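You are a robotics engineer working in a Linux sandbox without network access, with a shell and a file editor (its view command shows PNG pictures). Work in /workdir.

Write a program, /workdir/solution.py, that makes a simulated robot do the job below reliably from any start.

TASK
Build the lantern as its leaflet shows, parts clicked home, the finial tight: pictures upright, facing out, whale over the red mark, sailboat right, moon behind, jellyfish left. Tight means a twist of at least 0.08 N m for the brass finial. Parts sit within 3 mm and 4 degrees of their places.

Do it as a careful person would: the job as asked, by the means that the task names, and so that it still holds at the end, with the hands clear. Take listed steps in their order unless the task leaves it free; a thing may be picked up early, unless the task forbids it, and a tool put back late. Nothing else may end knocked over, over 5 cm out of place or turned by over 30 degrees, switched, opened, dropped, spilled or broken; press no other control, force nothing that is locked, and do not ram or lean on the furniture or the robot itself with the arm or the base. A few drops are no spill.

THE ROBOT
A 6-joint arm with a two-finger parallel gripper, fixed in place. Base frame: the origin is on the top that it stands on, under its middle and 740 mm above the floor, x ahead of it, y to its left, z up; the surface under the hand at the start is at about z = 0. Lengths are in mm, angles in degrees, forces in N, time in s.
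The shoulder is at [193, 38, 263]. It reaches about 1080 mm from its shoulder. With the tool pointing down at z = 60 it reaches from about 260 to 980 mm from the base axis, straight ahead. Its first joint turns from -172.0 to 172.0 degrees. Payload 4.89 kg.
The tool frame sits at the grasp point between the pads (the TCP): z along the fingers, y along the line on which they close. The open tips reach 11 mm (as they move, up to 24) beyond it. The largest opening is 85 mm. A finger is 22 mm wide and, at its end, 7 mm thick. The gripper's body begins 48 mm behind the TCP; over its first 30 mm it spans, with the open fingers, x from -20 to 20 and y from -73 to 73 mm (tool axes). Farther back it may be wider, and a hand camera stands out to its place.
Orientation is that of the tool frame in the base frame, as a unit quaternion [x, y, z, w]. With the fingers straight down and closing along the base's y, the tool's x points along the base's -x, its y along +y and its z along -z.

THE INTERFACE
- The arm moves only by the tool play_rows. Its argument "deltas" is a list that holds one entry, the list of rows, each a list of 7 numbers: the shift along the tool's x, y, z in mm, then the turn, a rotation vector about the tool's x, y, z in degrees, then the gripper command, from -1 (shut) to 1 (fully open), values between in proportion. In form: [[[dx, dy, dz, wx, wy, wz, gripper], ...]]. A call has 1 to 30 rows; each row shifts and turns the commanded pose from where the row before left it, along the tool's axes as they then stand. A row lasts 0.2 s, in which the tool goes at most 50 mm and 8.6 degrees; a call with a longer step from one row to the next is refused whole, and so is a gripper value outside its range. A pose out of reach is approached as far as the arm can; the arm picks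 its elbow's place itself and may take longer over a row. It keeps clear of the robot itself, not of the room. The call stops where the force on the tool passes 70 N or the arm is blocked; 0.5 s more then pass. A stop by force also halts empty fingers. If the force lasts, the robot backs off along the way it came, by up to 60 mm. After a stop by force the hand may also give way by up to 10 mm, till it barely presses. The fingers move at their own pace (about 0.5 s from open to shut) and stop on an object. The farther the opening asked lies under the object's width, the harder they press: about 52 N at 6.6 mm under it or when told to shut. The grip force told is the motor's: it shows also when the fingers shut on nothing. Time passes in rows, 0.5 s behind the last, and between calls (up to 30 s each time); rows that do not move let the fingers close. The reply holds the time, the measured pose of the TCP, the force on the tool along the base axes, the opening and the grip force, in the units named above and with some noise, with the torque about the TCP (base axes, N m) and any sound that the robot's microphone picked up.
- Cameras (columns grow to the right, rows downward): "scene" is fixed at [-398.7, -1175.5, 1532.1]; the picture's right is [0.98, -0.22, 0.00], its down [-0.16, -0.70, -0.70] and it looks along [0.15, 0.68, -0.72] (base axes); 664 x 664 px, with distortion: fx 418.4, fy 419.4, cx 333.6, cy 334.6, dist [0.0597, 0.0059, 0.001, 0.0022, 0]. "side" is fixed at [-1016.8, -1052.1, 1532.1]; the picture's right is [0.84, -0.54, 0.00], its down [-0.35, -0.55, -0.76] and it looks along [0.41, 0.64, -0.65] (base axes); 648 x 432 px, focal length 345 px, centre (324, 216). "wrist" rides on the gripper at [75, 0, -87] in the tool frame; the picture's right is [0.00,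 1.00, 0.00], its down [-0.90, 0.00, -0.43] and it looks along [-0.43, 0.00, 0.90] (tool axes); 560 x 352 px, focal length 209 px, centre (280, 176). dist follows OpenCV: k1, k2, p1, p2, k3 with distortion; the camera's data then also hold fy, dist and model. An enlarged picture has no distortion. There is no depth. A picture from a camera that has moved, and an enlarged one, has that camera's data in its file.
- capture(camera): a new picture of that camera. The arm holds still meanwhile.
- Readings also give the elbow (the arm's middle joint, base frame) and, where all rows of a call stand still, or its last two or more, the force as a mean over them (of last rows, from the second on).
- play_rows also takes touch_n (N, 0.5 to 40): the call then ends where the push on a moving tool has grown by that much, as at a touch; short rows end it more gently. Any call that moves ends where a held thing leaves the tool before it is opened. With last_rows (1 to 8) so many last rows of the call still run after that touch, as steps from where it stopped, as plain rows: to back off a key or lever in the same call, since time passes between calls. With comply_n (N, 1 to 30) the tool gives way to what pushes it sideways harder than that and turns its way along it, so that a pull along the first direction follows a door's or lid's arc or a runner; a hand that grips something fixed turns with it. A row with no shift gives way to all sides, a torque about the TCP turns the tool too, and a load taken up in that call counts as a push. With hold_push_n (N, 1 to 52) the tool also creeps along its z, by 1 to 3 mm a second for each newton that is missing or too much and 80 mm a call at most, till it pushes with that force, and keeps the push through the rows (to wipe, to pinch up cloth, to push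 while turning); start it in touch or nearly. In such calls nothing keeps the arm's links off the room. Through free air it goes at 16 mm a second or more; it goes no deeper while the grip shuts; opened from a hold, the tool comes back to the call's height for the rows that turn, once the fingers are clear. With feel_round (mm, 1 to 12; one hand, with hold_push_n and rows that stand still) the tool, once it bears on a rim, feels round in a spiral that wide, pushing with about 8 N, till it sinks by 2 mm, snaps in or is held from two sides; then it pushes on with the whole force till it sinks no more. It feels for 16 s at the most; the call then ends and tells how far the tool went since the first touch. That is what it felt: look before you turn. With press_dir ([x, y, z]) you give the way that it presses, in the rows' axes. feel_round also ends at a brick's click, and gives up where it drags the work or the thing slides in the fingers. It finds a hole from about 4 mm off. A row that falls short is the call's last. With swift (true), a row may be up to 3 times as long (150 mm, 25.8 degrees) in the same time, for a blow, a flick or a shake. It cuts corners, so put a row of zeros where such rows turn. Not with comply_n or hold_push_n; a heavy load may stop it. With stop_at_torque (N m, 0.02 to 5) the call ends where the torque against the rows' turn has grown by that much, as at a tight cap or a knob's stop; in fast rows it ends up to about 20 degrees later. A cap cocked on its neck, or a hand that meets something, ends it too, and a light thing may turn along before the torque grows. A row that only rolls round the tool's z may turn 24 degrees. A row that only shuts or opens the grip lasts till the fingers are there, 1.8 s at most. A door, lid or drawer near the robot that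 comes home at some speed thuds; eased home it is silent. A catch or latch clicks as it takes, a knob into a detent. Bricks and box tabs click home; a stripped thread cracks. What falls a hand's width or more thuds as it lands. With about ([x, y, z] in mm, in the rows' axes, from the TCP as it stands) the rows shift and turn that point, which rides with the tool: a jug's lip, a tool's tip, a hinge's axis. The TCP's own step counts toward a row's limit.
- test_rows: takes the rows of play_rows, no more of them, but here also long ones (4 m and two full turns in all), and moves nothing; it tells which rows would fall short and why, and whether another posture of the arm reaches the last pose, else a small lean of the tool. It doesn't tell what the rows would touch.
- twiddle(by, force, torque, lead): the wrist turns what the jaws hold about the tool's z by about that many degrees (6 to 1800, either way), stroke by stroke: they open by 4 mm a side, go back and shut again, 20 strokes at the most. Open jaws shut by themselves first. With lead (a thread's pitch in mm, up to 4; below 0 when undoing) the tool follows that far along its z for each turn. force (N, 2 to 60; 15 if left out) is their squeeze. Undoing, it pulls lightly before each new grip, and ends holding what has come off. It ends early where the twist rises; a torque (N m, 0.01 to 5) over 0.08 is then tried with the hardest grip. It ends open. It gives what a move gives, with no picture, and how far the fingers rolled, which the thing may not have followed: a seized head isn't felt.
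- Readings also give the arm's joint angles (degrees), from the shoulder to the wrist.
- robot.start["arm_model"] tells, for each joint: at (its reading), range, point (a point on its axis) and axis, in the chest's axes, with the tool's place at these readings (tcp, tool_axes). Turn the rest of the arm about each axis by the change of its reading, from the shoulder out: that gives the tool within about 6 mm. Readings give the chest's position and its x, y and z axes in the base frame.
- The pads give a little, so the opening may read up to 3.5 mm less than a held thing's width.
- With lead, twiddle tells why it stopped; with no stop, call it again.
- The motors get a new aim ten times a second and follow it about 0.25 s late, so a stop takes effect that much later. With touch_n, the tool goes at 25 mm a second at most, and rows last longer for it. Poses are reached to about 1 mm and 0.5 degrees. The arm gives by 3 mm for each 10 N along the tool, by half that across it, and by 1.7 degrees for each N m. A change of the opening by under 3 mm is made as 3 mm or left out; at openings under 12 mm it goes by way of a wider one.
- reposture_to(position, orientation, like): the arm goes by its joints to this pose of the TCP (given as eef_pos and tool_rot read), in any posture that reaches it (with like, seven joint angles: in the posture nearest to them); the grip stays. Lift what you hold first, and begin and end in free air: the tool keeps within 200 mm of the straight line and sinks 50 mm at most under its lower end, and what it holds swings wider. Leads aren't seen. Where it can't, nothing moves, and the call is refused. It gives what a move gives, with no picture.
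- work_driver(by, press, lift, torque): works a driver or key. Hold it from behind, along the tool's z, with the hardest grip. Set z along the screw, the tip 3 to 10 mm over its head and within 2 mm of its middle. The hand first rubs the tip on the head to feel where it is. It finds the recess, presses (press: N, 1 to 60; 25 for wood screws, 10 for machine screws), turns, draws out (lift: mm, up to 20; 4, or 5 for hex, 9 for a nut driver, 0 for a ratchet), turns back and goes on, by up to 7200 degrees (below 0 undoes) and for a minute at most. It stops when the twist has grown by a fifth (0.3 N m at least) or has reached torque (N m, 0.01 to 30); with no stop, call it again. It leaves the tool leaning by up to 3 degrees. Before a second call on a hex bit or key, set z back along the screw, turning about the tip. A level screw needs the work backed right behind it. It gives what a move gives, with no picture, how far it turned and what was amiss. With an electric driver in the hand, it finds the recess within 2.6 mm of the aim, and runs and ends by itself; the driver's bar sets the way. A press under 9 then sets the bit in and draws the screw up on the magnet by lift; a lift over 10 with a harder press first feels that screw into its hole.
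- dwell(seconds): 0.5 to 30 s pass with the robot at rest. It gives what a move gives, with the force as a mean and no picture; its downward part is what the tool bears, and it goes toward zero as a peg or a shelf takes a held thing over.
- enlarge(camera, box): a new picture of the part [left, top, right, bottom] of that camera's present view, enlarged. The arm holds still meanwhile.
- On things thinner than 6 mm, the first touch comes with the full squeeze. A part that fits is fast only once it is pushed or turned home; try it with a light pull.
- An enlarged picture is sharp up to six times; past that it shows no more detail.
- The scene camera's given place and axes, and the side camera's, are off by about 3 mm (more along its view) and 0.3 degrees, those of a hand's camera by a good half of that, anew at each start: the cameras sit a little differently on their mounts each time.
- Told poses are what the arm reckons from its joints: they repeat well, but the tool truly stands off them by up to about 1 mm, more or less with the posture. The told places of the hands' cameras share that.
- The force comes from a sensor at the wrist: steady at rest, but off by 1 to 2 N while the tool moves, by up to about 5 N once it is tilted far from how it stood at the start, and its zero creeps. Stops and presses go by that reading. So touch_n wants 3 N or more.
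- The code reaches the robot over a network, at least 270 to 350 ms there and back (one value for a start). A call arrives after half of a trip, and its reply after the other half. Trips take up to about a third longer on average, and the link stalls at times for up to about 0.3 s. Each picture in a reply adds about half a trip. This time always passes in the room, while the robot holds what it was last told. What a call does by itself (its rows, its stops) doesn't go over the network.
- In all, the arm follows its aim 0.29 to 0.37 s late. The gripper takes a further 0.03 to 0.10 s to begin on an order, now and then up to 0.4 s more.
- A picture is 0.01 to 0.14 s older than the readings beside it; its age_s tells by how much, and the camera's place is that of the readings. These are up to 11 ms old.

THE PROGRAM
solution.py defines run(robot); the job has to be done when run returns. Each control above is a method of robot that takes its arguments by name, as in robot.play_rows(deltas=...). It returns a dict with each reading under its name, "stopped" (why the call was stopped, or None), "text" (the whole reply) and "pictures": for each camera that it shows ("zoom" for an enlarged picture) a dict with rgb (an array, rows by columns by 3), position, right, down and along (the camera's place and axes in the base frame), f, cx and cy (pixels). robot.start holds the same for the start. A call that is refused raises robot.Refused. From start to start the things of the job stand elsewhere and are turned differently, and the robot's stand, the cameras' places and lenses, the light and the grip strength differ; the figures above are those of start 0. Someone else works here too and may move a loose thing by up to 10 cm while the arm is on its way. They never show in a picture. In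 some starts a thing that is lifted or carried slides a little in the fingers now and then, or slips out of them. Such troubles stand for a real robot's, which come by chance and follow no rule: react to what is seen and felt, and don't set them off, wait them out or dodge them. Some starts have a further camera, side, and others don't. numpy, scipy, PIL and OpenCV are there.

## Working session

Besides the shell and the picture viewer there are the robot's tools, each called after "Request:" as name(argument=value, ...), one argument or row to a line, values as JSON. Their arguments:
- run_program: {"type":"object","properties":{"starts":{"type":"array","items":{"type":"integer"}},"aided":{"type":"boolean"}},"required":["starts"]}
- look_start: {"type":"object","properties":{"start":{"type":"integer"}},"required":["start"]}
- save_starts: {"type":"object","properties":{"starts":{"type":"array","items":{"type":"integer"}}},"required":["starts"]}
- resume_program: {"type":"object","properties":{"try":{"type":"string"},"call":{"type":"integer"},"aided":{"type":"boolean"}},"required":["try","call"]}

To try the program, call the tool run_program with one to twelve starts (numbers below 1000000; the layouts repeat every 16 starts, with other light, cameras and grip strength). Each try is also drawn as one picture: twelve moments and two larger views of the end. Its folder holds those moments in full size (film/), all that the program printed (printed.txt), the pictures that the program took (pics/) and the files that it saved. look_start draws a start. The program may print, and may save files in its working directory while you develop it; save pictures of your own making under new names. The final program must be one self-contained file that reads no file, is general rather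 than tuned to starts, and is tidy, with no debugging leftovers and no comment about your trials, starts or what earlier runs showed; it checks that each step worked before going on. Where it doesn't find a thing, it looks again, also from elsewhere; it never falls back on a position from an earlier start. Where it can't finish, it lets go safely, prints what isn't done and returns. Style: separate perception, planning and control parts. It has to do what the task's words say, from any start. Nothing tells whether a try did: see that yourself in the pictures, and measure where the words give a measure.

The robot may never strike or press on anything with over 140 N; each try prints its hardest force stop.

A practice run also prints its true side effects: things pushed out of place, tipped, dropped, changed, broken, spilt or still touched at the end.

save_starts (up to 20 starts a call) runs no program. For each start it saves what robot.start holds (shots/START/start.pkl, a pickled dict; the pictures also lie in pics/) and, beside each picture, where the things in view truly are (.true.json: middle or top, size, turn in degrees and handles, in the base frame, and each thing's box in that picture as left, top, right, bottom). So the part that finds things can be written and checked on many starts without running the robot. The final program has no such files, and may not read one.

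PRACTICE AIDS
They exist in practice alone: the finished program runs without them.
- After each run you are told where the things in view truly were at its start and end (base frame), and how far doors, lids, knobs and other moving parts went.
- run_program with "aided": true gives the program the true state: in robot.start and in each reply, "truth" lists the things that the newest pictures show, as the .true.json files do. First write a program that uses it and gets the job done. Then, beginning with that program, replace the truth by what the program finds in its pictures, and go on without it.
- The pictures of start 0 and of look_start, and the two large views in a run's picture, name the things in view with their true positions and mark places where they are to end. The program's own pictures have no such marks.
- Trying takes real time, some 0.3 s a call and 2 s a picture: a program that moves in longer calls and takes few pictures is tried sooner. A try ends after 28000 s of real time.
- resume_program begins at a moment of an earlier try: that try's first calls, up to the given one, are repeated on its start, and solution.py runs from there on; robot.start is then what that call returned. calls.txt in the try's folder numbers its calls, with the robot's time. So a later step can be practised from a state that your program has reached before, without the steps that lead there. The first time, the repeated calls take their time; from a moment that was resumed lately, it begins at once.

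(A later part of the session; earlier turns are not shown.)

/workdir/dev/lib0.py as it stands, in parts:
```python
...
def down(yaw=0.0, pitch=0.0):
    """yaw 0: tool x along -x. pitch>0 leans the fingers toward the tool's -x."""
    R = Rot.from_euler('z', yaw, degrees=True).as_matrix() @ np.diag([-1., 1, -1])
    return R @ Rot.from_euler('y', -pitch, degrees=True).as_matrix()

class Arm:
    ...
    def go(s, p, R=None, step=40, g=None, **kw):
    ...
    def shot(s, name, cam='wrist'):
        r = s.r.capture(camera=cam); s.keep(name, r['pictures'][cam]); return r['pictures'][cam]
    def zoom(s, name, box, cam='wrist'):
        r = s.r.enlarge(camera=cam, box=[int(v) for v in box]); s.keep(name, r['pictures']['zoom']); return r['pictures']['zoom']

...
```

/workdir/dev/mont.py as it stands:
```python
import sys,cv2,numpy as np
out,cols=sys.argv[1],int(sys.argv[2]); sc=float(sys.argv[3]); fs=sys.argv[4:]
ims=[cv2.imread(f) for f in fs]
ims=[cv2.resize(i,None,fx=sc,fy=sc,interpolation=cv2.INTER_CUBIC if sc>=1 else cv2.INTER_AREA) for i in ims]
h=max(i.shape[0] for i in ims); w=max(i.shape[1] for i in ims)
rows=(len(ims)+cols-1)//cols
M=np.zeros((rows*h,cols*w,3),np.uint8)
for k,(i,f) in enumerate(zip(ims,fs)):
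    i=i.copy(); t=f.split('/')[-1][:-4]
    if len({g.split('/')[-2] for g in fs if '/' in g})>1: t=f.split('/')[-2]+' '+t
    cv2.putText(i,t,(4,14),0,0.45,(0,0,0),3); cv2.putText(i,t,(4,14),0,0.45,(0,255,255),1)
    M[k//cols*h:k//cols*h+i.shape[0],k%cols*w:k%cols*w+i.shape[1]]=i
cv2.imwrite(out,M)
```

View /tmp/m.png

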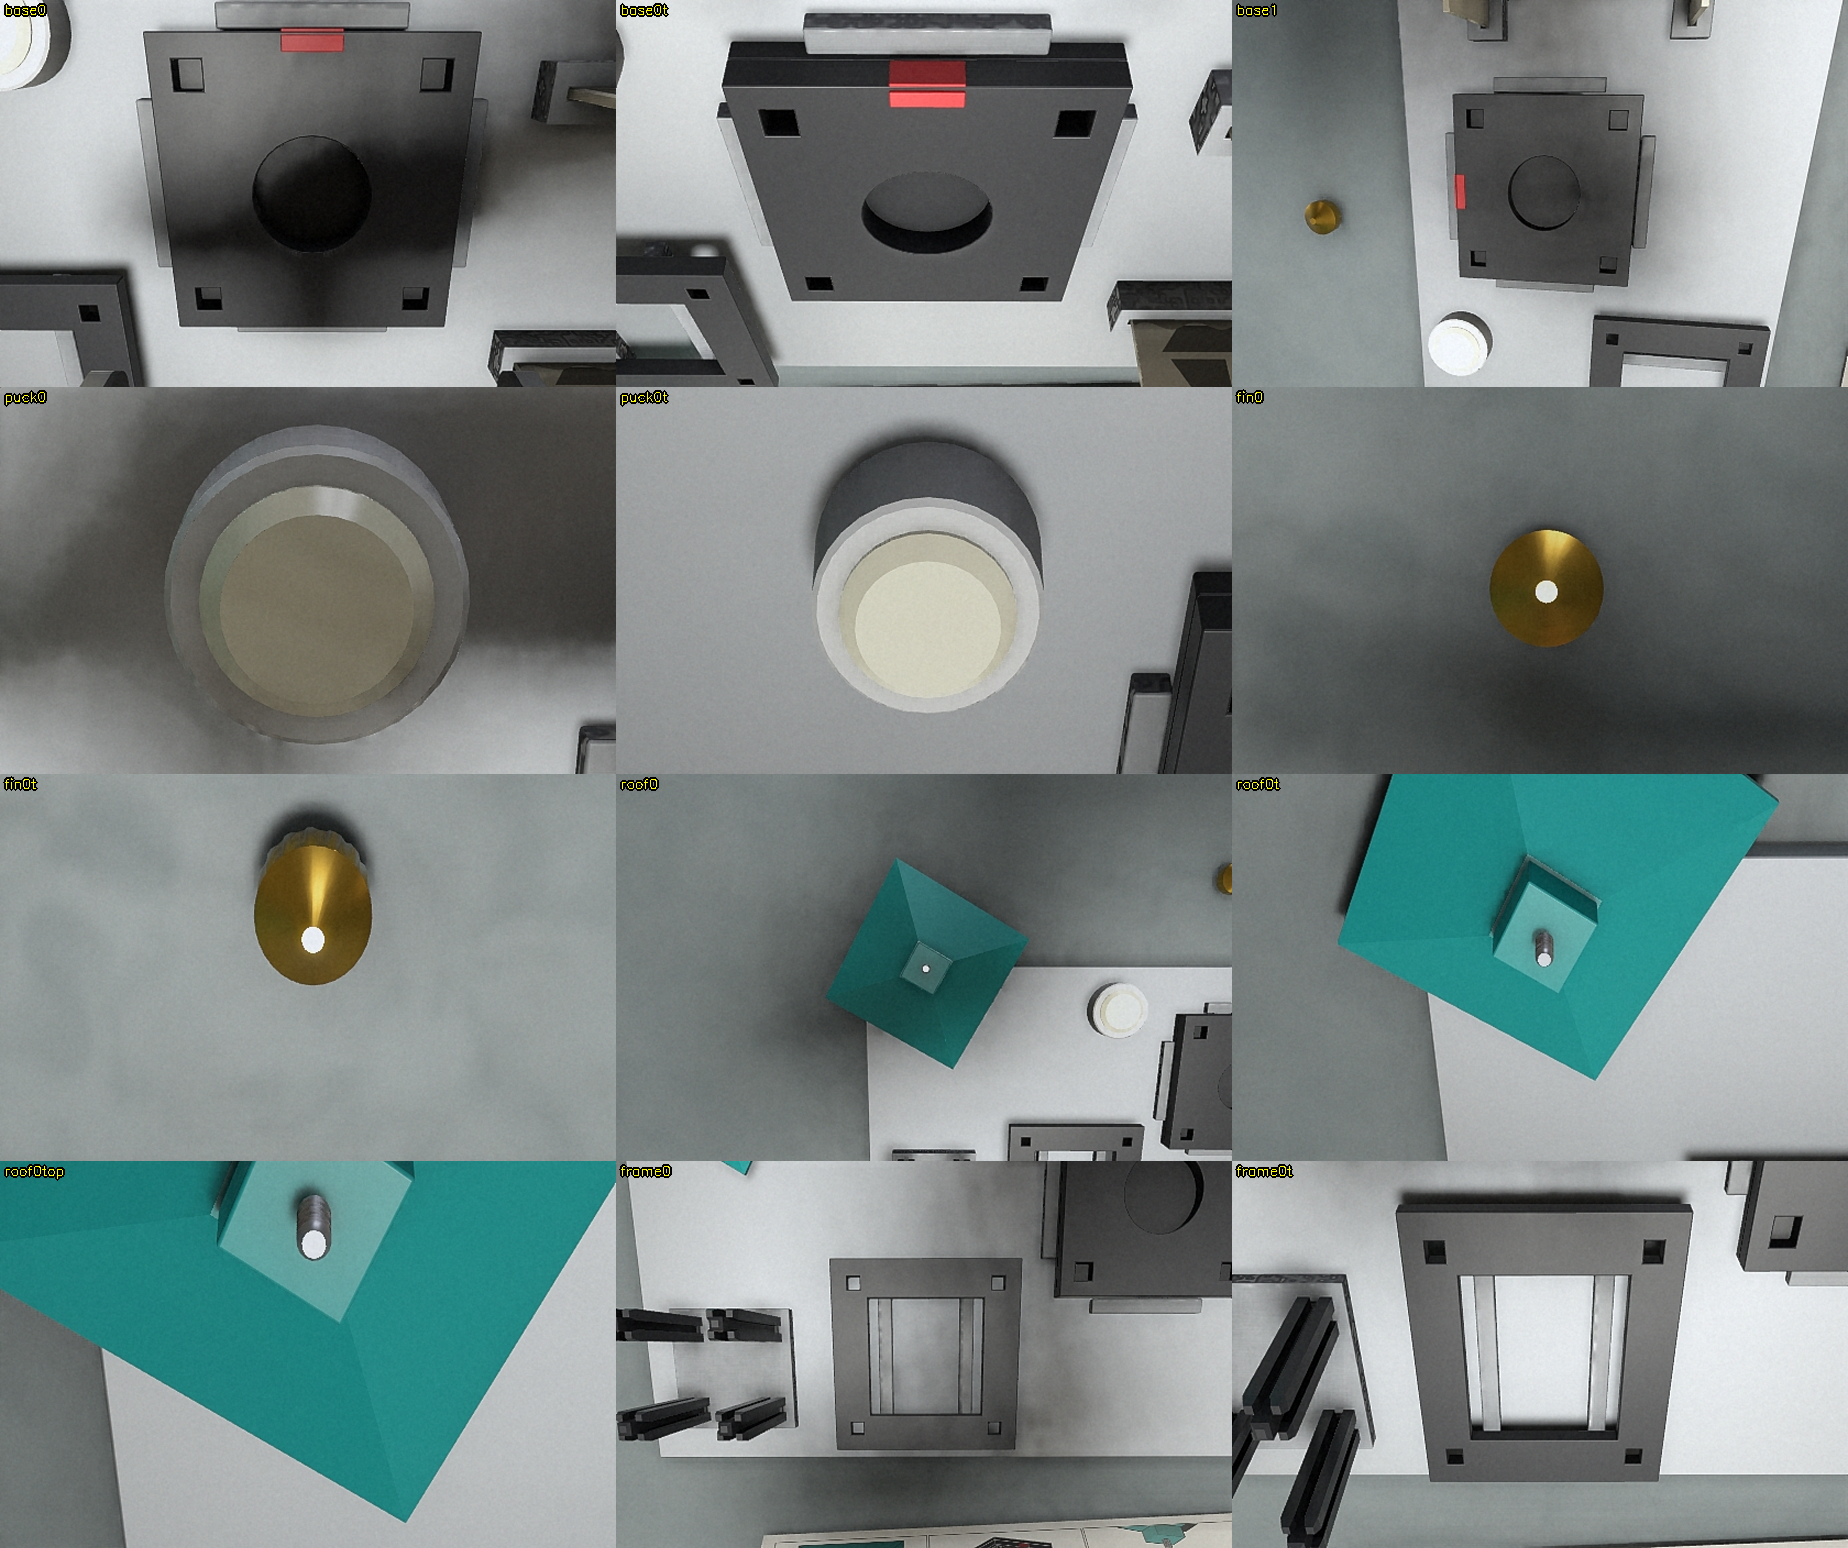

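View /tmp/m2.png

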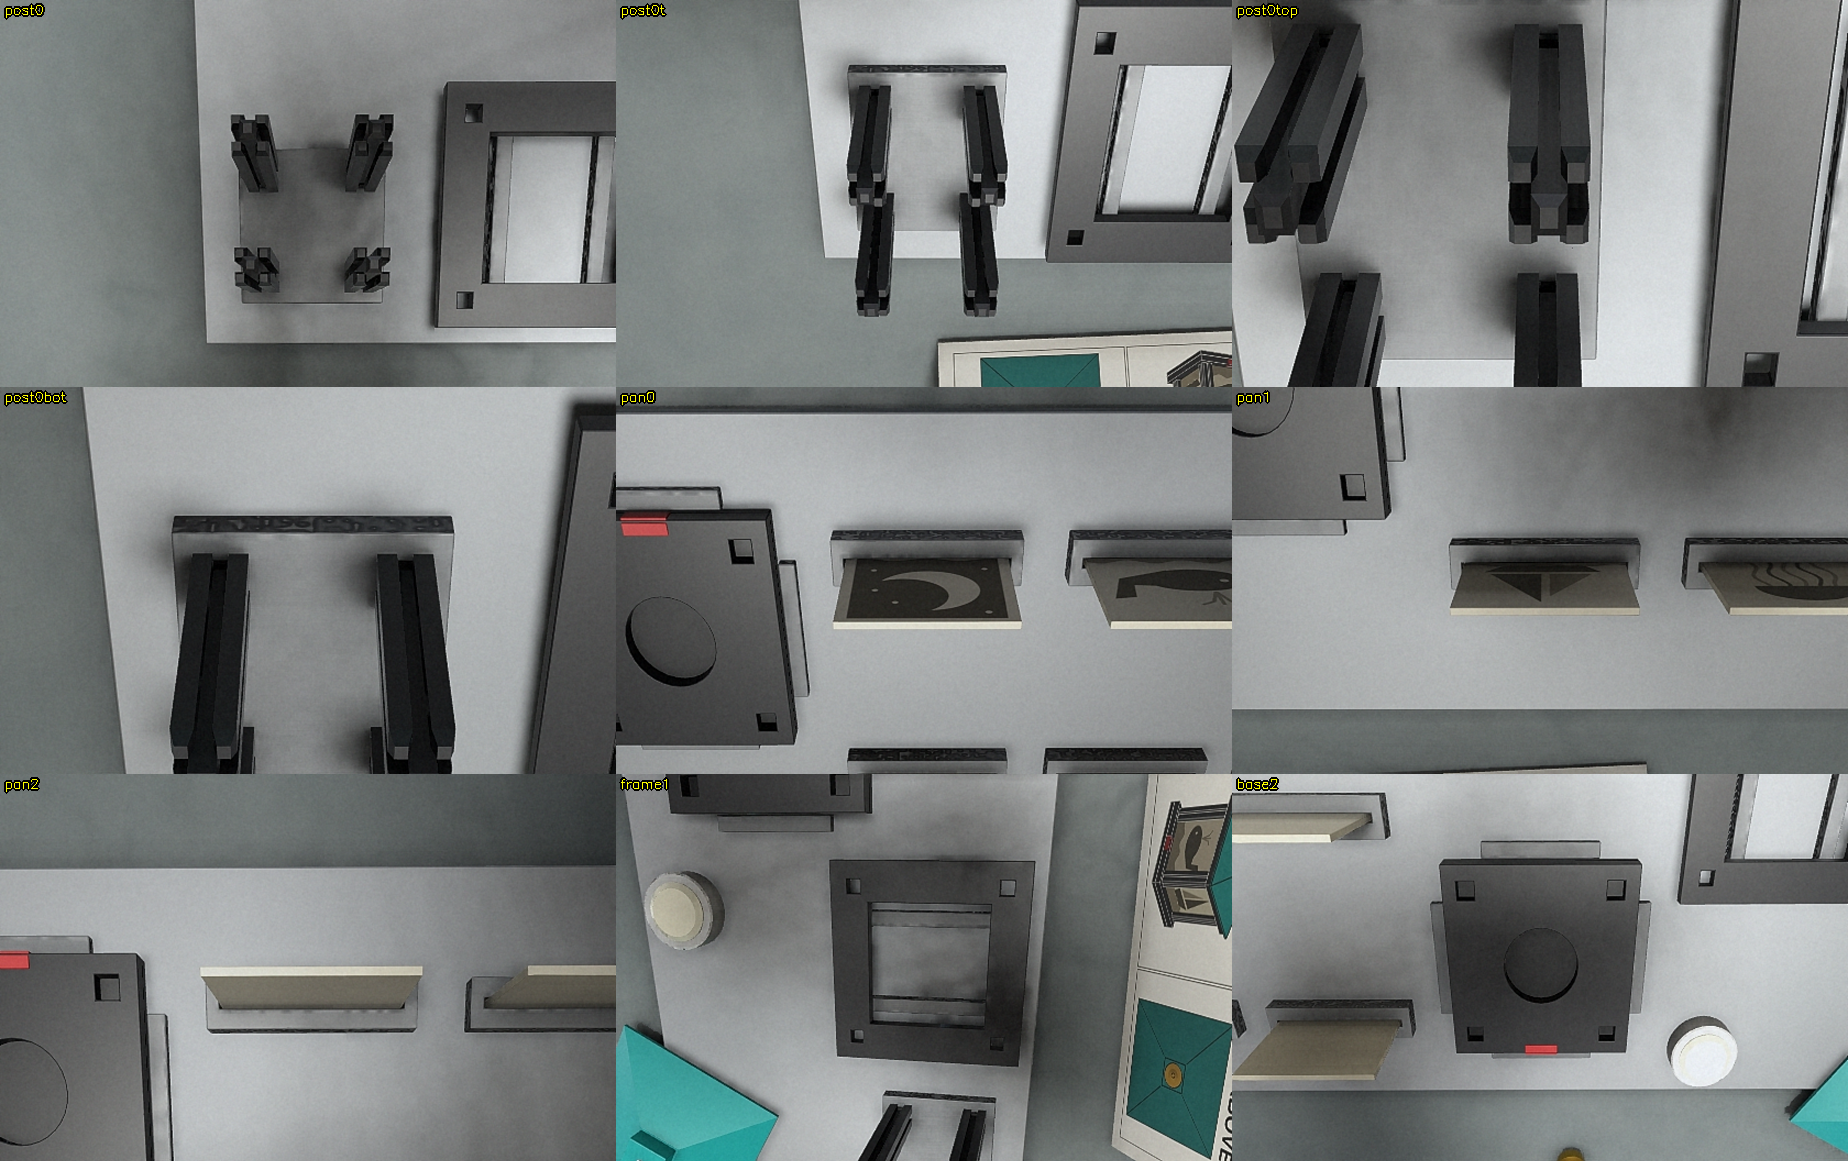

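```bash
cd /workdir; cat > dev/tools.py <<'EOF'
import pickle,numpy as np,cv2
def load(f): return pickle.load(open(f,'rb'))
def proj(pic,P):
    d=np.asarray(P,float)-np.array(pic['position']); z=d@np.array(pic['along'])
    return np.stack([pic['cx']+pic['f']*(d@np.array(pic['right']))/z,pic['cy']+pic['f']*(d@np.array(pic['down']))/z],-1)
def rect(pic,o,eu,ev,hu,hv,res,gamma=1.0,grid=10):
    u=np.arange(-hu,hu,res); v=np.arange(-hv,hv,res); U,V=np.meshgrid(u,v)
    P=np.array(o,float)+U[...,None]*np.array(eu)+V[...,None]*np.array(ev)
    q=(proj(pic,P)-0.5).astype(np.float32)
    im=cv2.remap(np.ascontiguousarray(pic['rgb'][...,::-1]),q[...,0],q[...,1],cv2.INTER_CUBIC)
    im=(255*(im/255.)**gamma).astype(np.uint8)
    if grid:
        for a in np.arange(-(hu//grid)*grid,hu,grid):
            x=int(round((a+hu)/res)); cv2.putText(im,f'{a:.0f}',(x,10),0,0.35,(0,255,255))
            for b in np.arange(-(hv//grid)*grid,hv,grid):
                y=int(round((b+hv)/res)); cv2.drawMarker(im,(x,y),(0,255,0),0,5)
                cv2.putText(im,f'{b:.0f}',(0,y),0,0.35,(0,255,255))
    return im
def ortho(pic,c,h,res,**k): return rect(pic,c,[0,1,0],[1,0,0],h,h,res,**k)
EOF
python3 - <<'EOF'
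import sys; sys.path.insert(0,'dev')
from tools import *
d='runs/003_start0/'
a=ortho(load(d+'base0.pkl'),[235,-490,27],65,0.16,gamma=.6)
b=ortho(load(d+'frame0.pkl'),[323,-620,28],65,0.16,gamma=.6)
c=ortho(load(d+'post0top.pkl'),[307,-712,108],16.25,0.04,gamma=.5,grid=2)
e=rect(load(d+'post0top.pkl'),[300,-712,100],[0,1,0],[0,0,-1],16.25,16.25,0.04,gamma=.5,grid=2)
cv2.imwrite('/tmp/m.png',np.vstack([np.hstack([a,b]),np.hstack([c,e])]))
EOF
```

```text
(no output)
```

View /tmp/m.png

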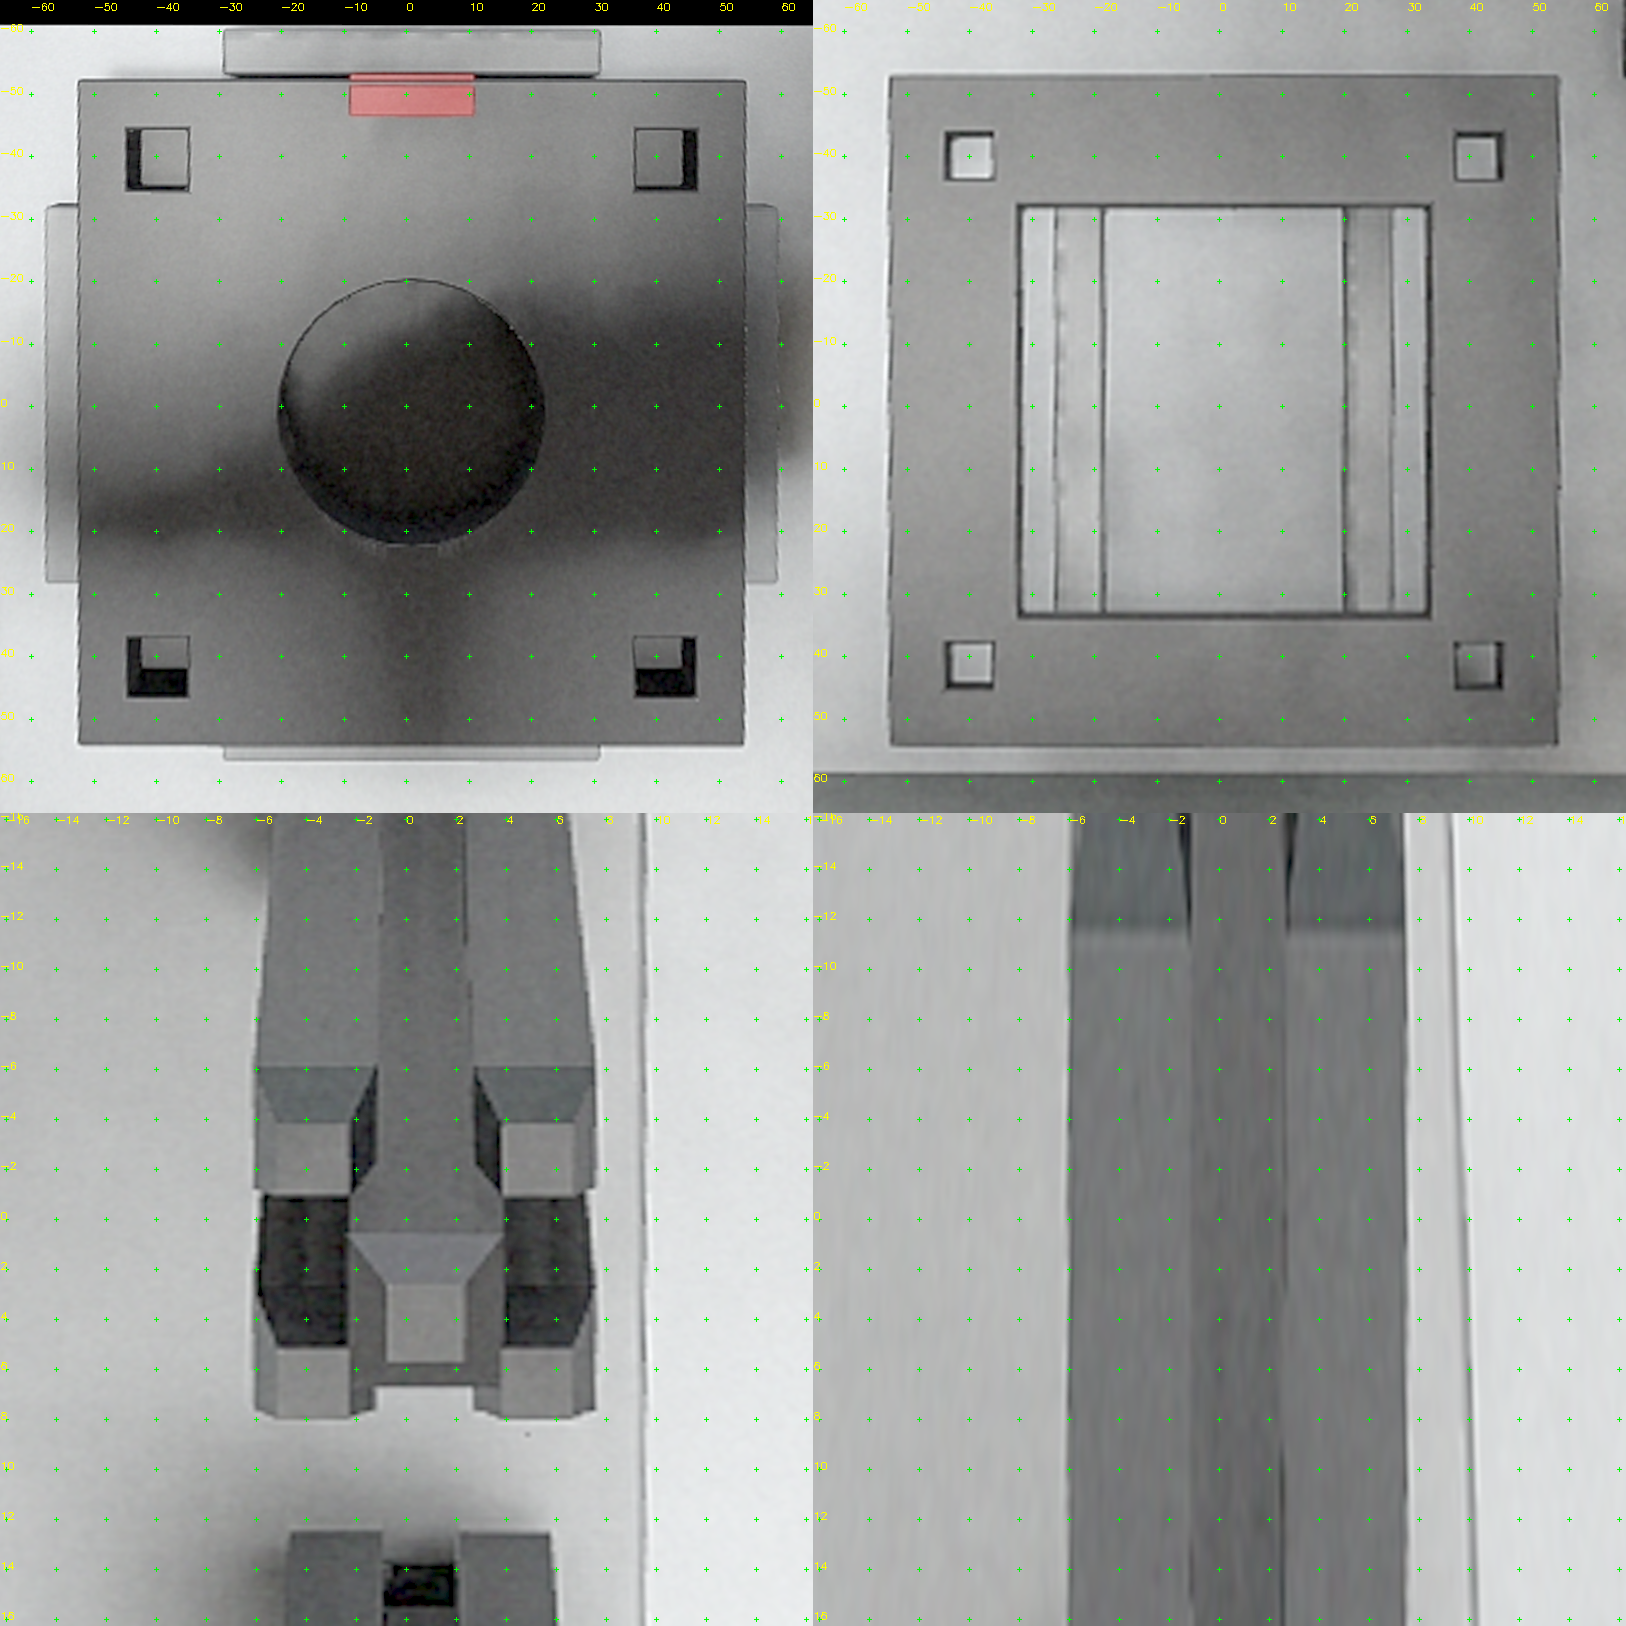

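```bash
cd /workdir; cat >> dev/lib0.py <<'EOF'

def brief(tag, r):
    skip = ('clock', 'eef_pos', 'tool_rot', 'ft_force', 'torque:', 'opening', 'gripper_force', 'joint', 'elbow', 'chest', 'truth')
    extra = [l for l in r['text'].split('\n') if not l.startswith(skip)]
    print(tag, r['clock'], r['eef_pos'], 'F', r['ft_force'], 'T', r['torque'], 'o', r['opening'], r['gripper_force'], r['stopped'], extra)
    return r
def gr(o): return float(np.clip(o / 42.5 - 1, -1, 1))
def grip(a, o):
    a.g = gr(o); a.last = a.r.play_rows(deltas=[[[0, 0, 0, 0, 0, 0, a.g]]]); return a.last
def still(a, n=2, **kw):
    a.last = a.r.play_rows(deltas=[[[0, 0, 0, 0, 0, 0, a.g]] * n], **kw); return a.last
def truth(a, pat):
    r = a.r.capture(camera='scene')
    for t in r.get('truth', []):
        if pat in t['name']: print('   truth', t['name'], t['centre'], t['yaw'], t['tilt'], t['foot_top_z'])
EOF
cat dev/lib0.py > solution.py; cat >> solution.py <<'EOF'

def run(robot):
    a = Arm(robot)
    brief('go', a.go([60, -640, 200], down(0, 0)))
    brief('still', still(a)); brief('still', still(a))
    for d in ([.3, 0, 0], [.3, 0, 0], [.3, 0, 0], [-.3, 0, 0], [-.3, 0, 0], [-.3, 0, 0], [0, 1, 0], [0, -1, 0], [0, 0, -100]):
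        brief(str(d), a.go(a.p + d))
    brief('still', still(a))
    for o in (85, 60, 42, 22, 0):
        a.go([40, -640, 40]); brief('grip', grip(a, o))
        brief('touch', a.go([40, -640, 0], step=2, touch_n=4)); brief('still', still(a, 3))
    a.shot('closed'); 
    brief('press 2', a.go(a.p + [0, 0, -2])); brief('press 4', a.go(a.p + [0, 0, -2])); brief('still', still(a, 3));brief('still', still(a, 3))
    brief('up', a.go(a.p + [0, 0, 100]))
    a.go([178, -594, 120]); grip(a, 62)
    brief('at puck', a.go([178, -594, 43])); a.shot('puck_pre')
    brief('grip', grip(a, 0)); a.shot('puck_grip')
    brief('lift', a.go([178, -594, 100])); a.go([235, -490, 100]); brief('over', a.go([235, -490, 66])); a.shot('puck_over')
    brief('touch', a.go([235, -490, 45], step=1.5, touch_n=5)); truth(a, 'puck')
    for i in range(8):
        brief('push', a.go(a.p + [0, 0, -1.5]))
        if a.last['ft_force'][2] > 45: break
    truth(a, 'puck'); a.shot('puck_in')
    brief('open', grip(a, 60)); a.go([235, -490, 170]); truth(a, 'puck')
    grip(a, 28); a.go([307, -712, 170]); brief('at post', a.go([307, -712, 108])); a.shot('post_pre')
    brief('grip', grip(a, 0)); a.shot('post_grip')
    brief('lift', a.go([307, -712, 125], step=5)); brief('lift', a.go([307, -712, 240])); a.shot('post_held'); a.zoom('post_heldz', [210, 60, 350, 230]); truth(a, 'post')
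    a.go([276, -449, 240]); brief('over', a.go([276, -449, 129])); a.shot('post_over'); a.zoom('post_overz', [233, 70, 327, 129])
    brief('touch', a.go([276, -449, 110], step=1.5, touch_n=5)); truth(a, 'post')
    for i in range(12):
        brief('push', a.go(a.p + [0, 0, -1.5]))
        if a.last['ft_force'][2] > 45: break
    brief('open', grip(a, 30)); a.go([276, -449, 200]); truth(a, 'post'); a.shot('post_in')
EOF
```

```text
(no output)
```

Request:
run_program(
  starts=[0],
  aided=true,
)

```text
start 0: the program ran to its end; ended at 132 s after 97 calls; force stops 0; side effects: none; picture: runs/004_start0/film.png
truly, at the start (base frame, mm): whale panel middle [200.0, -255.0, 53.0], turned -90.0 degrees; sailboat panel middle [310.0, -365.0, 53.0], turned -90.0 degrees; moon panel middle [200.0, -365.0, 53.0], turned -90.0 degrees; jellyfish panel middle [310.0, -255.0, 53.0], turned -90.0 degrees; lantern top frame middle [323.0, -620.0, 24.0], turned -90.0 degrees; led puck middle [178.0, -594.0, 21.0], turned -34.0 degrees; grooved post middle [307.0, -712.0, 63.0], turned -90.0 degrees; grooved post middle [307.0, -758.0, 63.0], turned -90.0 degrees; grooved post middle [353.0, -712.0, 63.0], turned -90.0 degrees; grooved post middle [353.0, -758.0, 63.0], turned -90.0 degrees; lantern roof middle [147.0, -742.0, 40.0], turned -119.0 degrees; brass finial middle [82.0, -512.0, 12.0], turned 79.0 degrees; lantern leaflet middle [524.0, -514.0, 133.0], turned -87.0 degrees; lantern base middle [235.0, -490.0, 18.0], turned -90.0 degrees; slotted jig plate middle [265.0, -490.0, 12.0], turned -90.0 degrees
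truly, at the end (base frame, mm): whale panel middle [200.0, -255.0, 53.0], turned -90.0 degrees; sailboat panel middle [310.0, -365.0, 53.0], turned -90.0 degrees; moon panel middle [200.0, -365.0, 53.0], turned -90.0 degrees; jellyfish panel middle [310.0, -255.0, 53.0], turned -90.0 degrees; lantern top frame middle [323.0, -620.0, 24.0], turned -90.0 degrees; led puck middle [235.0, -491.0, 28.0], turned -34.0 degrees; grooved post middle [276.0, -450.0, 70.0], turned -90.0 degrees; grooved post middle [307.0, -758.0, 63.0], turned -90.0 degrees; grooved post middle [353.0, -712.0, 63.0], turned -90.0 degrees; grooved post middle [353.0, -758.0, 63.0], turned -90.0 degrees; lantern roof middle [147.0, -742.0, 40.0], turned -119.0 degrees; brass finial middle [82.0, -512.0, 12.0], turned 79.0 degrees; lantern base middle [235.0, -491.0, 18.0], turned -90.0 degrees; slotted jig plate middle [265.0, -490.0, 12.0], turned -90.0 degrees; lantern leaflet middle [524.0, -514.0, 133.0], turned -87.0 degrees
-90.0 0 [141.0, 247.0]
   truth grooved post [307.0, -758.0, 63.0] -90.0 0 [10.0, 116.0]
   truth grooved post [353.0, -712.0, 63.0] -90.0 0 [10.0, 116.0]
   truth grooved post [353.0, -758.0, 63.0] -90.0 0 [10.0, 116.0]
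over 108.8 [276.6, -447.9, 128.2] F [0.1, 0.1, -0.1] T [-0.01, -0.01, 0.01] o 14.0 51.9 None []
touch 112.8 [276.4, -448.8, 116.7] F [0.0, 0.0, 0.7] T [0.0, -0.02, 0.01] o 14.0 51.6 stopped in row 10: the force on the tool changed by as much as was asked; the commanded pose now lies on the row's line, as far along as the tool got ["stopped in row 10: the force on the tool changed by as much as was asked; the commanded pose now lies on the row's line, as far along as the tool got"]
   truth grooved post [276.0, -449.0, 71.0] -90.0 0 [18.0, 124.0]
   truth grooved post [307.0, -758.0, 63.0] -90.0 0 [10.0, 116.0]
   truth grooved post [353.0, -712.0, 63.0] -90.0 0 [10.0, 116.0]
   truth grooved post [353.0, -758.0, 63.0] -90.0 0 [10.0, 116.0]
push 114.5 [276.4, -449.0, 116.7] F [0.1, 0.4, 2.5] T [0.02, 0.02, 0.01] o 14.0 51.2 None []
push 115.6 [276.6, -449.0, 116.6] F [-0.6, 0.9, 7.6] T [0.14, 0.0, 0.0] o 14.0 51.8 None []
push 116.7 [276.7, -449.1, 116.6] F [-0.9, 0.0, 9.8] T [0.07, 0.01, 0.0] o 14.0 51.6 None []
push 117.9 [276.7, -449.2, 116.5] F [-0.9, 0.9, 15.0] T [0.07, 0.05, 0.0] o 14.0 51.3 None []
push 119.0 [276.7, -449.4, 116.4] F [-1.2, 1.4, 17.7] T [0.18, 0.08, 0.01] o 14.0 52.0 None []
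push 120.2 [276.4, -449.5, 116.4] F [0.2, 2.1, 22.2] T [0.24, 0.02, 0.02] o 14.0 51.3 None []
push 121.3 [276.7, -449.8, 116.3] F [-0.6, 3.4, 25.3] T [0.31, 0.13, 0.01] o 14.0 51.9 None []
push 122.5 [276.5, -450.2, 116.2] F [-0.2, 3.4, 28.1] T [0.36, 0.0, 0.02] o 14.0 51.8 None []
push 123.7 [276.6, -449.8, 115.2] F [-2.4, 4.2, 30.7] T [0.22, 0.11, 0.0] o 14.0 51.7 None ['heard: snap']
push 124.8 [276.7, -450.0, 115.2] F [-2.0, 7.4, 35.9] T [0.3, 0.1, -0.05] o 14.0 52.0 None []
push 126.0 [276.6, -450.0, 115.2] F [0.5, 7.2, 38.6] T [0.29, 0.13, -0.06] o 14.0 52.2 None []
push 127.1 [276.6, -450.0, 115.2] F [0.3, 8.1, 40.7] T [0.27, 0.1, -0.06] o 14.0 52.1 None []
open 129.3 [276.5, -450.0, 115.3] F [-0.1, 0.4, 0.0] T [-0.06, -0.03, 0.0] o 30.0 0.0 None ['mean force: [0.09, 0.42, 0.3]']
   truth grooved post [276.0, -450.0, 70.0] -90.0 0 [17.0, 123.0]
   truth grooved post [307.0, -758.0, 63.0] -90.0 0 [10.0, 116.0]
   truth grooved post [353.0, -712.0, 63.0] -90.0 0 [10.0, 116.0]
   truth grooved post [353.0, -758.0, 63.0] -90.0 0 [10.0, 116.0]
```

```bash
cd /workdir/runs; d=$(ls | tail -1); cat $d/printed.txt; cd $d; python3 ../../dev/mont.py /tmp/m.png 3 1 closed.png puck_pre.png puck_over.png post_pre.png post_grip.png post_held.png post_heldz.png post_over.png post_overz.png
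```

```text
go 2.6 [59.7, -641.2, 199.8] F [0.5, -0.1, -0.4] T [0.02, 0.1, 0.0] o 85.1 0.1 None []
still 4.0 [60.1, -640.6, 200.0] F [0.2, 0.0, 0.1] T [0.01, 0.03, -0.01] o 85.1 0.1 None ['mean force: [0.1, 0.26, -0.01]']
still 5.3 [60.1, -640.6, 200.0] F [0.1, 0.4, 0.0] T [-0.04, 0.02, 0.0] o 85.1 0.1 None ['mean force: [0.14, 0.27, 0.04]']
[0.3, 0, 0] 6.5 [60.1, -640.6, 200.0] F [0.4, 0.4, -0.1] T [-0.05, 0.06, -0.01] o 85.1 0.0 None []
[0.3, 0, 0] 7.6 [60.1, -640.5, 200.0] F [0.2, 0.3, 0.1] T [-0.03, 0.04, 0.0] o 85.1 0.0 None []
[0.3, 0, 0] 8.8 [61.2, -640.3, 199.6] F [0.1, 0.2, -0.3] T [-0.03, 0.01, 0.0] o 85.1 0.2 None []
[-0.3, 0, 0] 9.9 [61.2, -640.3, 199.7] F [0.2, 0.4, 0.1] T [-0.05, 0.03, 0.0] o 85.1 0.1 None []
[-0.3, 0, 0] 11.1 [60.1, -640.3, 199.9] F [0.2, 0.0, -0.2] T [-0.01, 0.03, -0.01] o 85.1 0.0 None []
[-0.3, 0, 0] 12.2 [60.1, -640.3, 199.8] F [0.4, 0.3, 0.1] T [-0.04, 0.07, 0.0] o 85.1 0.0 None []
[0, 1, 0] 13.4 [60.2, -639.1, 199.8] F [0.2, 0.3, 0.0] T [-0.05, 0.05, 0.0] o 85.1 0.2 None []
[0, -1, 0] 14.6 [60.2, -640.4, 199.7] F [0.1, 0.0, -0.2] T [-0.01, 0.03, 0.0] o 85.1 0.1 None []
[0, 0, -100] 16.2 [60.1, -640.7, 99.9] F [0.3, 0.4, 0.3] T [-0.07, 0.05, 0.0] o 85.1 0.0 None []
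still 17.5 [60.1, -640.5, 99.9] F [0.4, 0.6, 0.2] T [-0.1, 0.06, 0.0] o 85.1 0.0 None ['mean force: [0.31, 0.54, 0.41]']
grip 20.0 [40.1, -640.5, 39.9] F [0.4, 0.1, -0.2] T [0.0, 0.07, 0.0] o 85.1 0.0 None ['mean force: [0.47, 0.26, -0.03]']
touch 24.3 [40.2, -640.5, 10.7] F [0.3, 0.3, 0.4] T [-0.03, 0.04, 0.0] o 85.1 0.4 stopped in row 17: the force on the tool changed by as much as was asked; the commanded pose now lies on the row's line, as far along as the tool got ["stopped in row 17: the force on the tool changed by as much as was asked; the commanded pose now lies on the row's line, as far along as the tool got"]
still 25.8 [40.2, -640.5, 10.7] F [0.2, 0.2, 0.7] T [-0.01, 0.02, 0.0] o 85.1 0.4 None ['mean force: [0.11, 0.21, 0.44]']
grip 28.3 [40.3, -639.9, 40.0] F [0.0, 0.1, 0.2] T [-0.01, 0.01, -0.03] o 60.5 0.0 None ['mean force: [0.0, 0.08, 0.06]']
touch 31.8 [40.3, -640.2, 18.9] F [-0.1, 0.2, 1.4] T [-0.01, 0.01, 0.0] o 60.5 0.0 stopped in row 13: the force on the tool changed by as much as was asked; the commanded pose now lies on the row's line, as far along as the tool got ["stopped in row 13: the force on the tool changed by as much as was asked; the commanded pose now lies on the row's line, as far along as the tool got"]
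still 33.4 [40.3, -640.2, 18.9] F [0.0, 0.0, 0.9] T [0.01, 0.01, 0.0] o 60.5 0.1 None ['mean force: [-0.14, 0.07, 1.03]']
grip 35.9 [39.5, -639.8, 39.7] F [0.3, 0.2, -0.4] T [-0.02, 0.04, -0.03] o 42.3 0.1 None ['mean force: [0.17, 0.2, -0.27]']
touch 39.0 [39.6, -639.7, 22.2] F [0.3, 0.3, 1.2] T [-0.02, 0.06, 0.0] o 42.3 0.0 stopped in row 11: the force on the tool changed by as much as was asked; the commanded pose now lies on the row's line, as far along as the tool got ["stopped in row 11: the force on the tool changed by as much as was asked; the commanded pose now lies on the row's line, as far along as the tool got"]
still 40.6 [39.6, -639.7, 22.2] F [0.4, -0.3, 0.8] T [0.06, 0.07, -0.01] o 42.3 0.0 None ['mean force: [0.36, -0.05, 0.95]']
grip 43.1 [39.6, -640.1, 40.2] F [-0.1, 0.6, 0.3] T [-0.1, 0.0, -0.01] o 22.4 0.0 None ['mean force: [-0.01, 0.23, -0.06]']
touch 46.0 [39.7, -640.0, 24.1] F [0.2, 0.2, 0.9] T [-0.01, 0.03, -0.01] o 22.4 0.1 stopped in row 10: the force on the tool changed by as much as was asked; the commanded pose now lies on the row's line, as far along as the tool got ["stopped in row 10: the force on the tool changed by as much as was asked; the commanded pose now lies on the row's line, as far along as the tool got"]
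still 47.5 [39.7, -640.1, 24.1] F [0.3, 0.5, 0.8] T [-0.08, 0.05, 0.0] o 22.4 0.1 None ['mean force: [0.13, 0.33, 0.63]']
grip 50.0 [39.8, -640.0, 40.3] F [0.2, 0.4, -0.2] T [-0.06, 0.04, -0.01] o 0.0 37.5 None ['mean force: [0.21, 0.28, -0.26]']
touch 52.9 [39.9, -639.8, 24.0] F [0.2, 0.1, 0.7] T [-0.01, 0.03, -0.01] o 0.0 37.7 stopped in row 10: the force on the tool changed by as much as was asked; the commanded pose now lies on the row's line, as far along as the tool got ["stopped in row 10: the force on the tool changed by as much as was asked; the commanded pose now lies on the row's line, as far along as the tool got"]
still 54.4 [39.9, -639.9, 24.0] F [0.3, -0.1, 0.9] T [0.03, 0.05, 0.0] o 0.0 37.7 None ['mean force: [0.12, 0.34, 0.66]']
press 2 56.1 [39.9, -639.9, 24.0] F [0.4, 2.3, 5.2] T [-0.06, 0.01, 0.01] o 0.0 37.5 None []
press 4 57.3 [39.9, -639.9, 24.0] F [0.7, 3.8, 10.1] T [0.01, 0.01, 0.01] o 0.0 37.5 None []
still 58.8 [39.9, -639.9, 24.0] F [0.4, 3.5, 10.1] T [0.05, -0.05, 0.0] o 0.0 37.8 None ['mean force: [0.66, 3.61, 10.13]']
still 60.4 [39.9, -639.9, 24.0] F [0.8, 3.7, 10.0] T [0.04, 0.02, 0.0] o 0.0 38.1 None ['mean force: [0.7, 3.58, 10.16]']
up 62.0 [39.9, -639.9, 119.6] F [-0.1, -0.1, -0.4] T [0.01, 0.0, -0.01] o 0.0 37.6 None []
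at puck 66.6 [178.6, -594.4, 42.8] F [0.0, 0.3, 0.2] T [-0.06, 0.0, 0.01] o 62.4 0.1 None []
grip 69.1 [178.6, -594.3, 43.5] F [0.5, 0.7, 2.7] T [-0.04, 0.03, 0.0] o 41.2 51.6 None ['mean force: [0.2, 0.78, 2.05]']
lift 71.0 [178.7, -594.3, 99.9] F [0.2, -0.2, -0.4] T [0.02, 0.03, -0.02] o 41.2 51.6 None []
over 73.7 [235.0, -490.7, 66.1] F [0.4, 0.3, 0.1] T [-0.05, 0.08, 0.01] o 41.2 51.2 None []
touch 77.6 [235.1, -490.7, 52.3] F [0.0, 0.1, 1.3] T [0.04, -0.04, 0.01] o 41.2 52.0 stopped in row 12: the force on the tool changed by as much as was asked; the commanded pose now lies on the row's line, as far along as the tool got ["stopped in row 12: the force on the tool changed by as much as was asked; the commanded pose now lies on the row's line, as far along as the tool got"]
   truth led puck [235.0, -491.0, 29.0] -34.0 0 [18.0, 41.0]
push 79.2 [235.1, -490.7, 52.3] F [-0.3, 0.8, 3.2] T [-0.01, -0.06, 0.0] o 41.2 51.7 None []
push 80.4 [235.2, -490.8, 52.2] F [-0.3, 1.7, 8.1] T [0.09, -0.04, 0.02] o 41.2 52.0 None []
push 81.5 [235.2, -491.0, 52.2] F [-0.5, 2.8, 10.9] T [0.08, -0.03, 0.0] o 41.2 51.8 None []
push 82.7 [235.3, -490.9, 52.1] F [-1.0, 2.1, 15.1] T [0.1, -0.02, 0.0] o 41.2 51.9 None []
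push 83.8 [235.4, -491.2, 52.0] F [-0.6, 4.3, 18.4] T [0.19, 0.01, 0.0] o 41.2 51.9 None []
push 85.0 [235.1, -490.4, 51.0] F [-0.9, 6.3, 21.4] T [0.16, 0.0, -0.02] o 41.2 51.9 None ['heard: snap']
push 86.1 [235.1, -490.5, 51.0] F [-1.0, 6.9, 24.0] T [0.18, -0.01, 0.0] o 41.2 51.4 None []
push 87.3 [235.1, -490.6, 51.0] F [-1.1, 8.7, 29.7] T [0.21, 0.0, 0.0] o 41.2 52.3 None []
   truth led puck [235.0, -491.0, 28.0] -34.0 0 [17.0, 40.0]
open 90.5 [235.1, -490.5, 51.0] F [-0.3, 0.1, -0.2] T [-0.01, -0.07, -0.01] o 59.9 0.1 None ['mean force: [0.04, 0.17, 0.34]']
   truth led puck [235.0, -491.0, 28.0] -34.0 0 [17.0, 40.0]
at post 97.7 [307.6, -711.5, 107.6] F [-0.3, -0.4, 0.4] T [0.06, -0.04, -0.01] o 28.0 0.0 None []
grip 99.5 [307.5, -711.1, 107.9] F [0.2, 0.0, 0.8] T [0.01, 0.02, 0.01] o 14.0 51.2 None ['mean force: [0.06, 0.15, 0.72]']
lift 101.8 [307.2, -711.3, 124.7] F [0.1, 0.2, -0.5] T [-0.03, 0.01, -0.03] o 14.0 52.0 None []
lift 103.3 [307.4, -711.5, 239.1] F [-0.3, 0.3, -0.2] T [-0.03, -0.04, -0.01] o 14.0 51.9 None []
   truth grooved post [307.0, -712.0, 194.0] -90.0 0 [141.0, 247.0]
   truth grooved post [307.0, -758.0, 63.0] -90.0 0 [10.0, 116.0]
   truth grooved post [353.0, -712.0, 63.0] -90.0 0 [10.0, 116.0]
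   truth grooved post [353.0, -758.0, 63.0] -90.0 0 [10.0, 116.0]
over 108.8 [276.6, -447.9, 128.2] F [0.1, 0.1, -0.1] T [-0.01, -0.01, 0.01] o 14.0 51.9 None []
touch 112.8 [276.4, -448.8, 116.7] F [0.0, 0.0, 0.7] T [0.0, -0.02, 0.01] o 14.0 51.6 stopped in row 10: the force on the tool changed by as much as was asked; the commanded pose now lies on the row's line, as far along as the tool got ["stopped in row 10: the force on the tool changed by as much as was asked; the commanded pose now lies on the row's line, as far along as the tool got"]
   truth grooved post [276.0, -449.0, 71.0] -90.0 0 [18.0, 124.0]
   truth grooved post [307.0, -758.0, 63.0] -90.0 0 [10.0, 116.0]
   truth grooved post [353.0, -712.0, 63.0] -90.0 0 [10.0, 116.0]
   truth grooved post [353.0, -758.0, 63.0] -90.0 0 [10.0, 116.0]
push 114.5 [276.4, -449.0, 116.7] F [0.1, 0.4, 2.5] T [0.02, 0.02, 0.01] o 14.0 51.2 None []
push 115.6 [276.6, -449.0, 116.6] F [-0.6, 0.9, 7.6] T [0.14, 0.0, 0.0] o 14.0 51.8 None []
push 116.7 [276.7, -449.1, 116.6] F [-0.9, 0.0, 9.8] T [0.07, 0.01, 0.0] o 14.0 51.6 None []
push 117.9 [276.7, -449.2, 116.5] F [-0.9, 0.9, 15.0] T [0.07, 0.05, 0.0] o 14.0 51.3 None []
push 119.0 [276.7, -449.4, 116.4] F [-1.2, 1.4, 17.7] T [0.18, 0.08, 0.01] o 14.0 52.0 None []
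push 120.2 [276.4, -449.5, 116.4] F [0.2, 2.1, 22.2] T [0.24, 0.02, 0.02] o 14.0 51.3 None []
push 121.3 [276.7, -449.8, 116.3] F [-0.6, 3.4, 25.3] T [0.31, 0.13, 0.01] o 14.0 51.9 None []
push 122.5 [276.5, -450.2, 116.2] F [-0.2, 3.4, 28.1] T [0.36, 0.0, 0.02] o 14.0 51.8 None []
push 123.7 [276.6, -449.8, 115.2] F [-2.4, 4.2, 30.7] T [0.22, 0.11, 0.0] o 14.0 51.7 None ['heard: snap']
push 124.8 [276.7, -450.0, 115.2] F [-2.0, 7.4, 35.9] T [0.3, 0.1, -0.05] o 14.0 52.0 None []
push 126.0 [276.6, -450.0, 115.2] F [0.5, 7.2, 38.6] T [0.29, 0.13, -0.06] o 14.0 52.2 None []
push 127.1 [276.6, -450.0, 115.2] F [0.3, 8.1, 40.7] T [0.27, 0.1, -0.06] o 14.0 52.1 None []
open 129.3 [276.5, -450.0, 115.3] F [-0.1, 0.4, 0.0] T [-0.06, -0.03, 0.0] o 30.0 0.0 None ['mean force: [0.09, 0.42, 0.3]']
   truth grooved post [276.0, -450.0, 70.0] -90.0 0 [17.0, 123.0]
   truth grooved post [307.0, -758.0, 63.0] -90.0 0 [10.0, 116.0]
   truth grooved post [353.0, -712.0, 63.0] -90.0 0 [10.0, 116.0]
   truth grooved post [353.0, -758.0, 63.0] -90.0 0 [10.0, 116.0]
```

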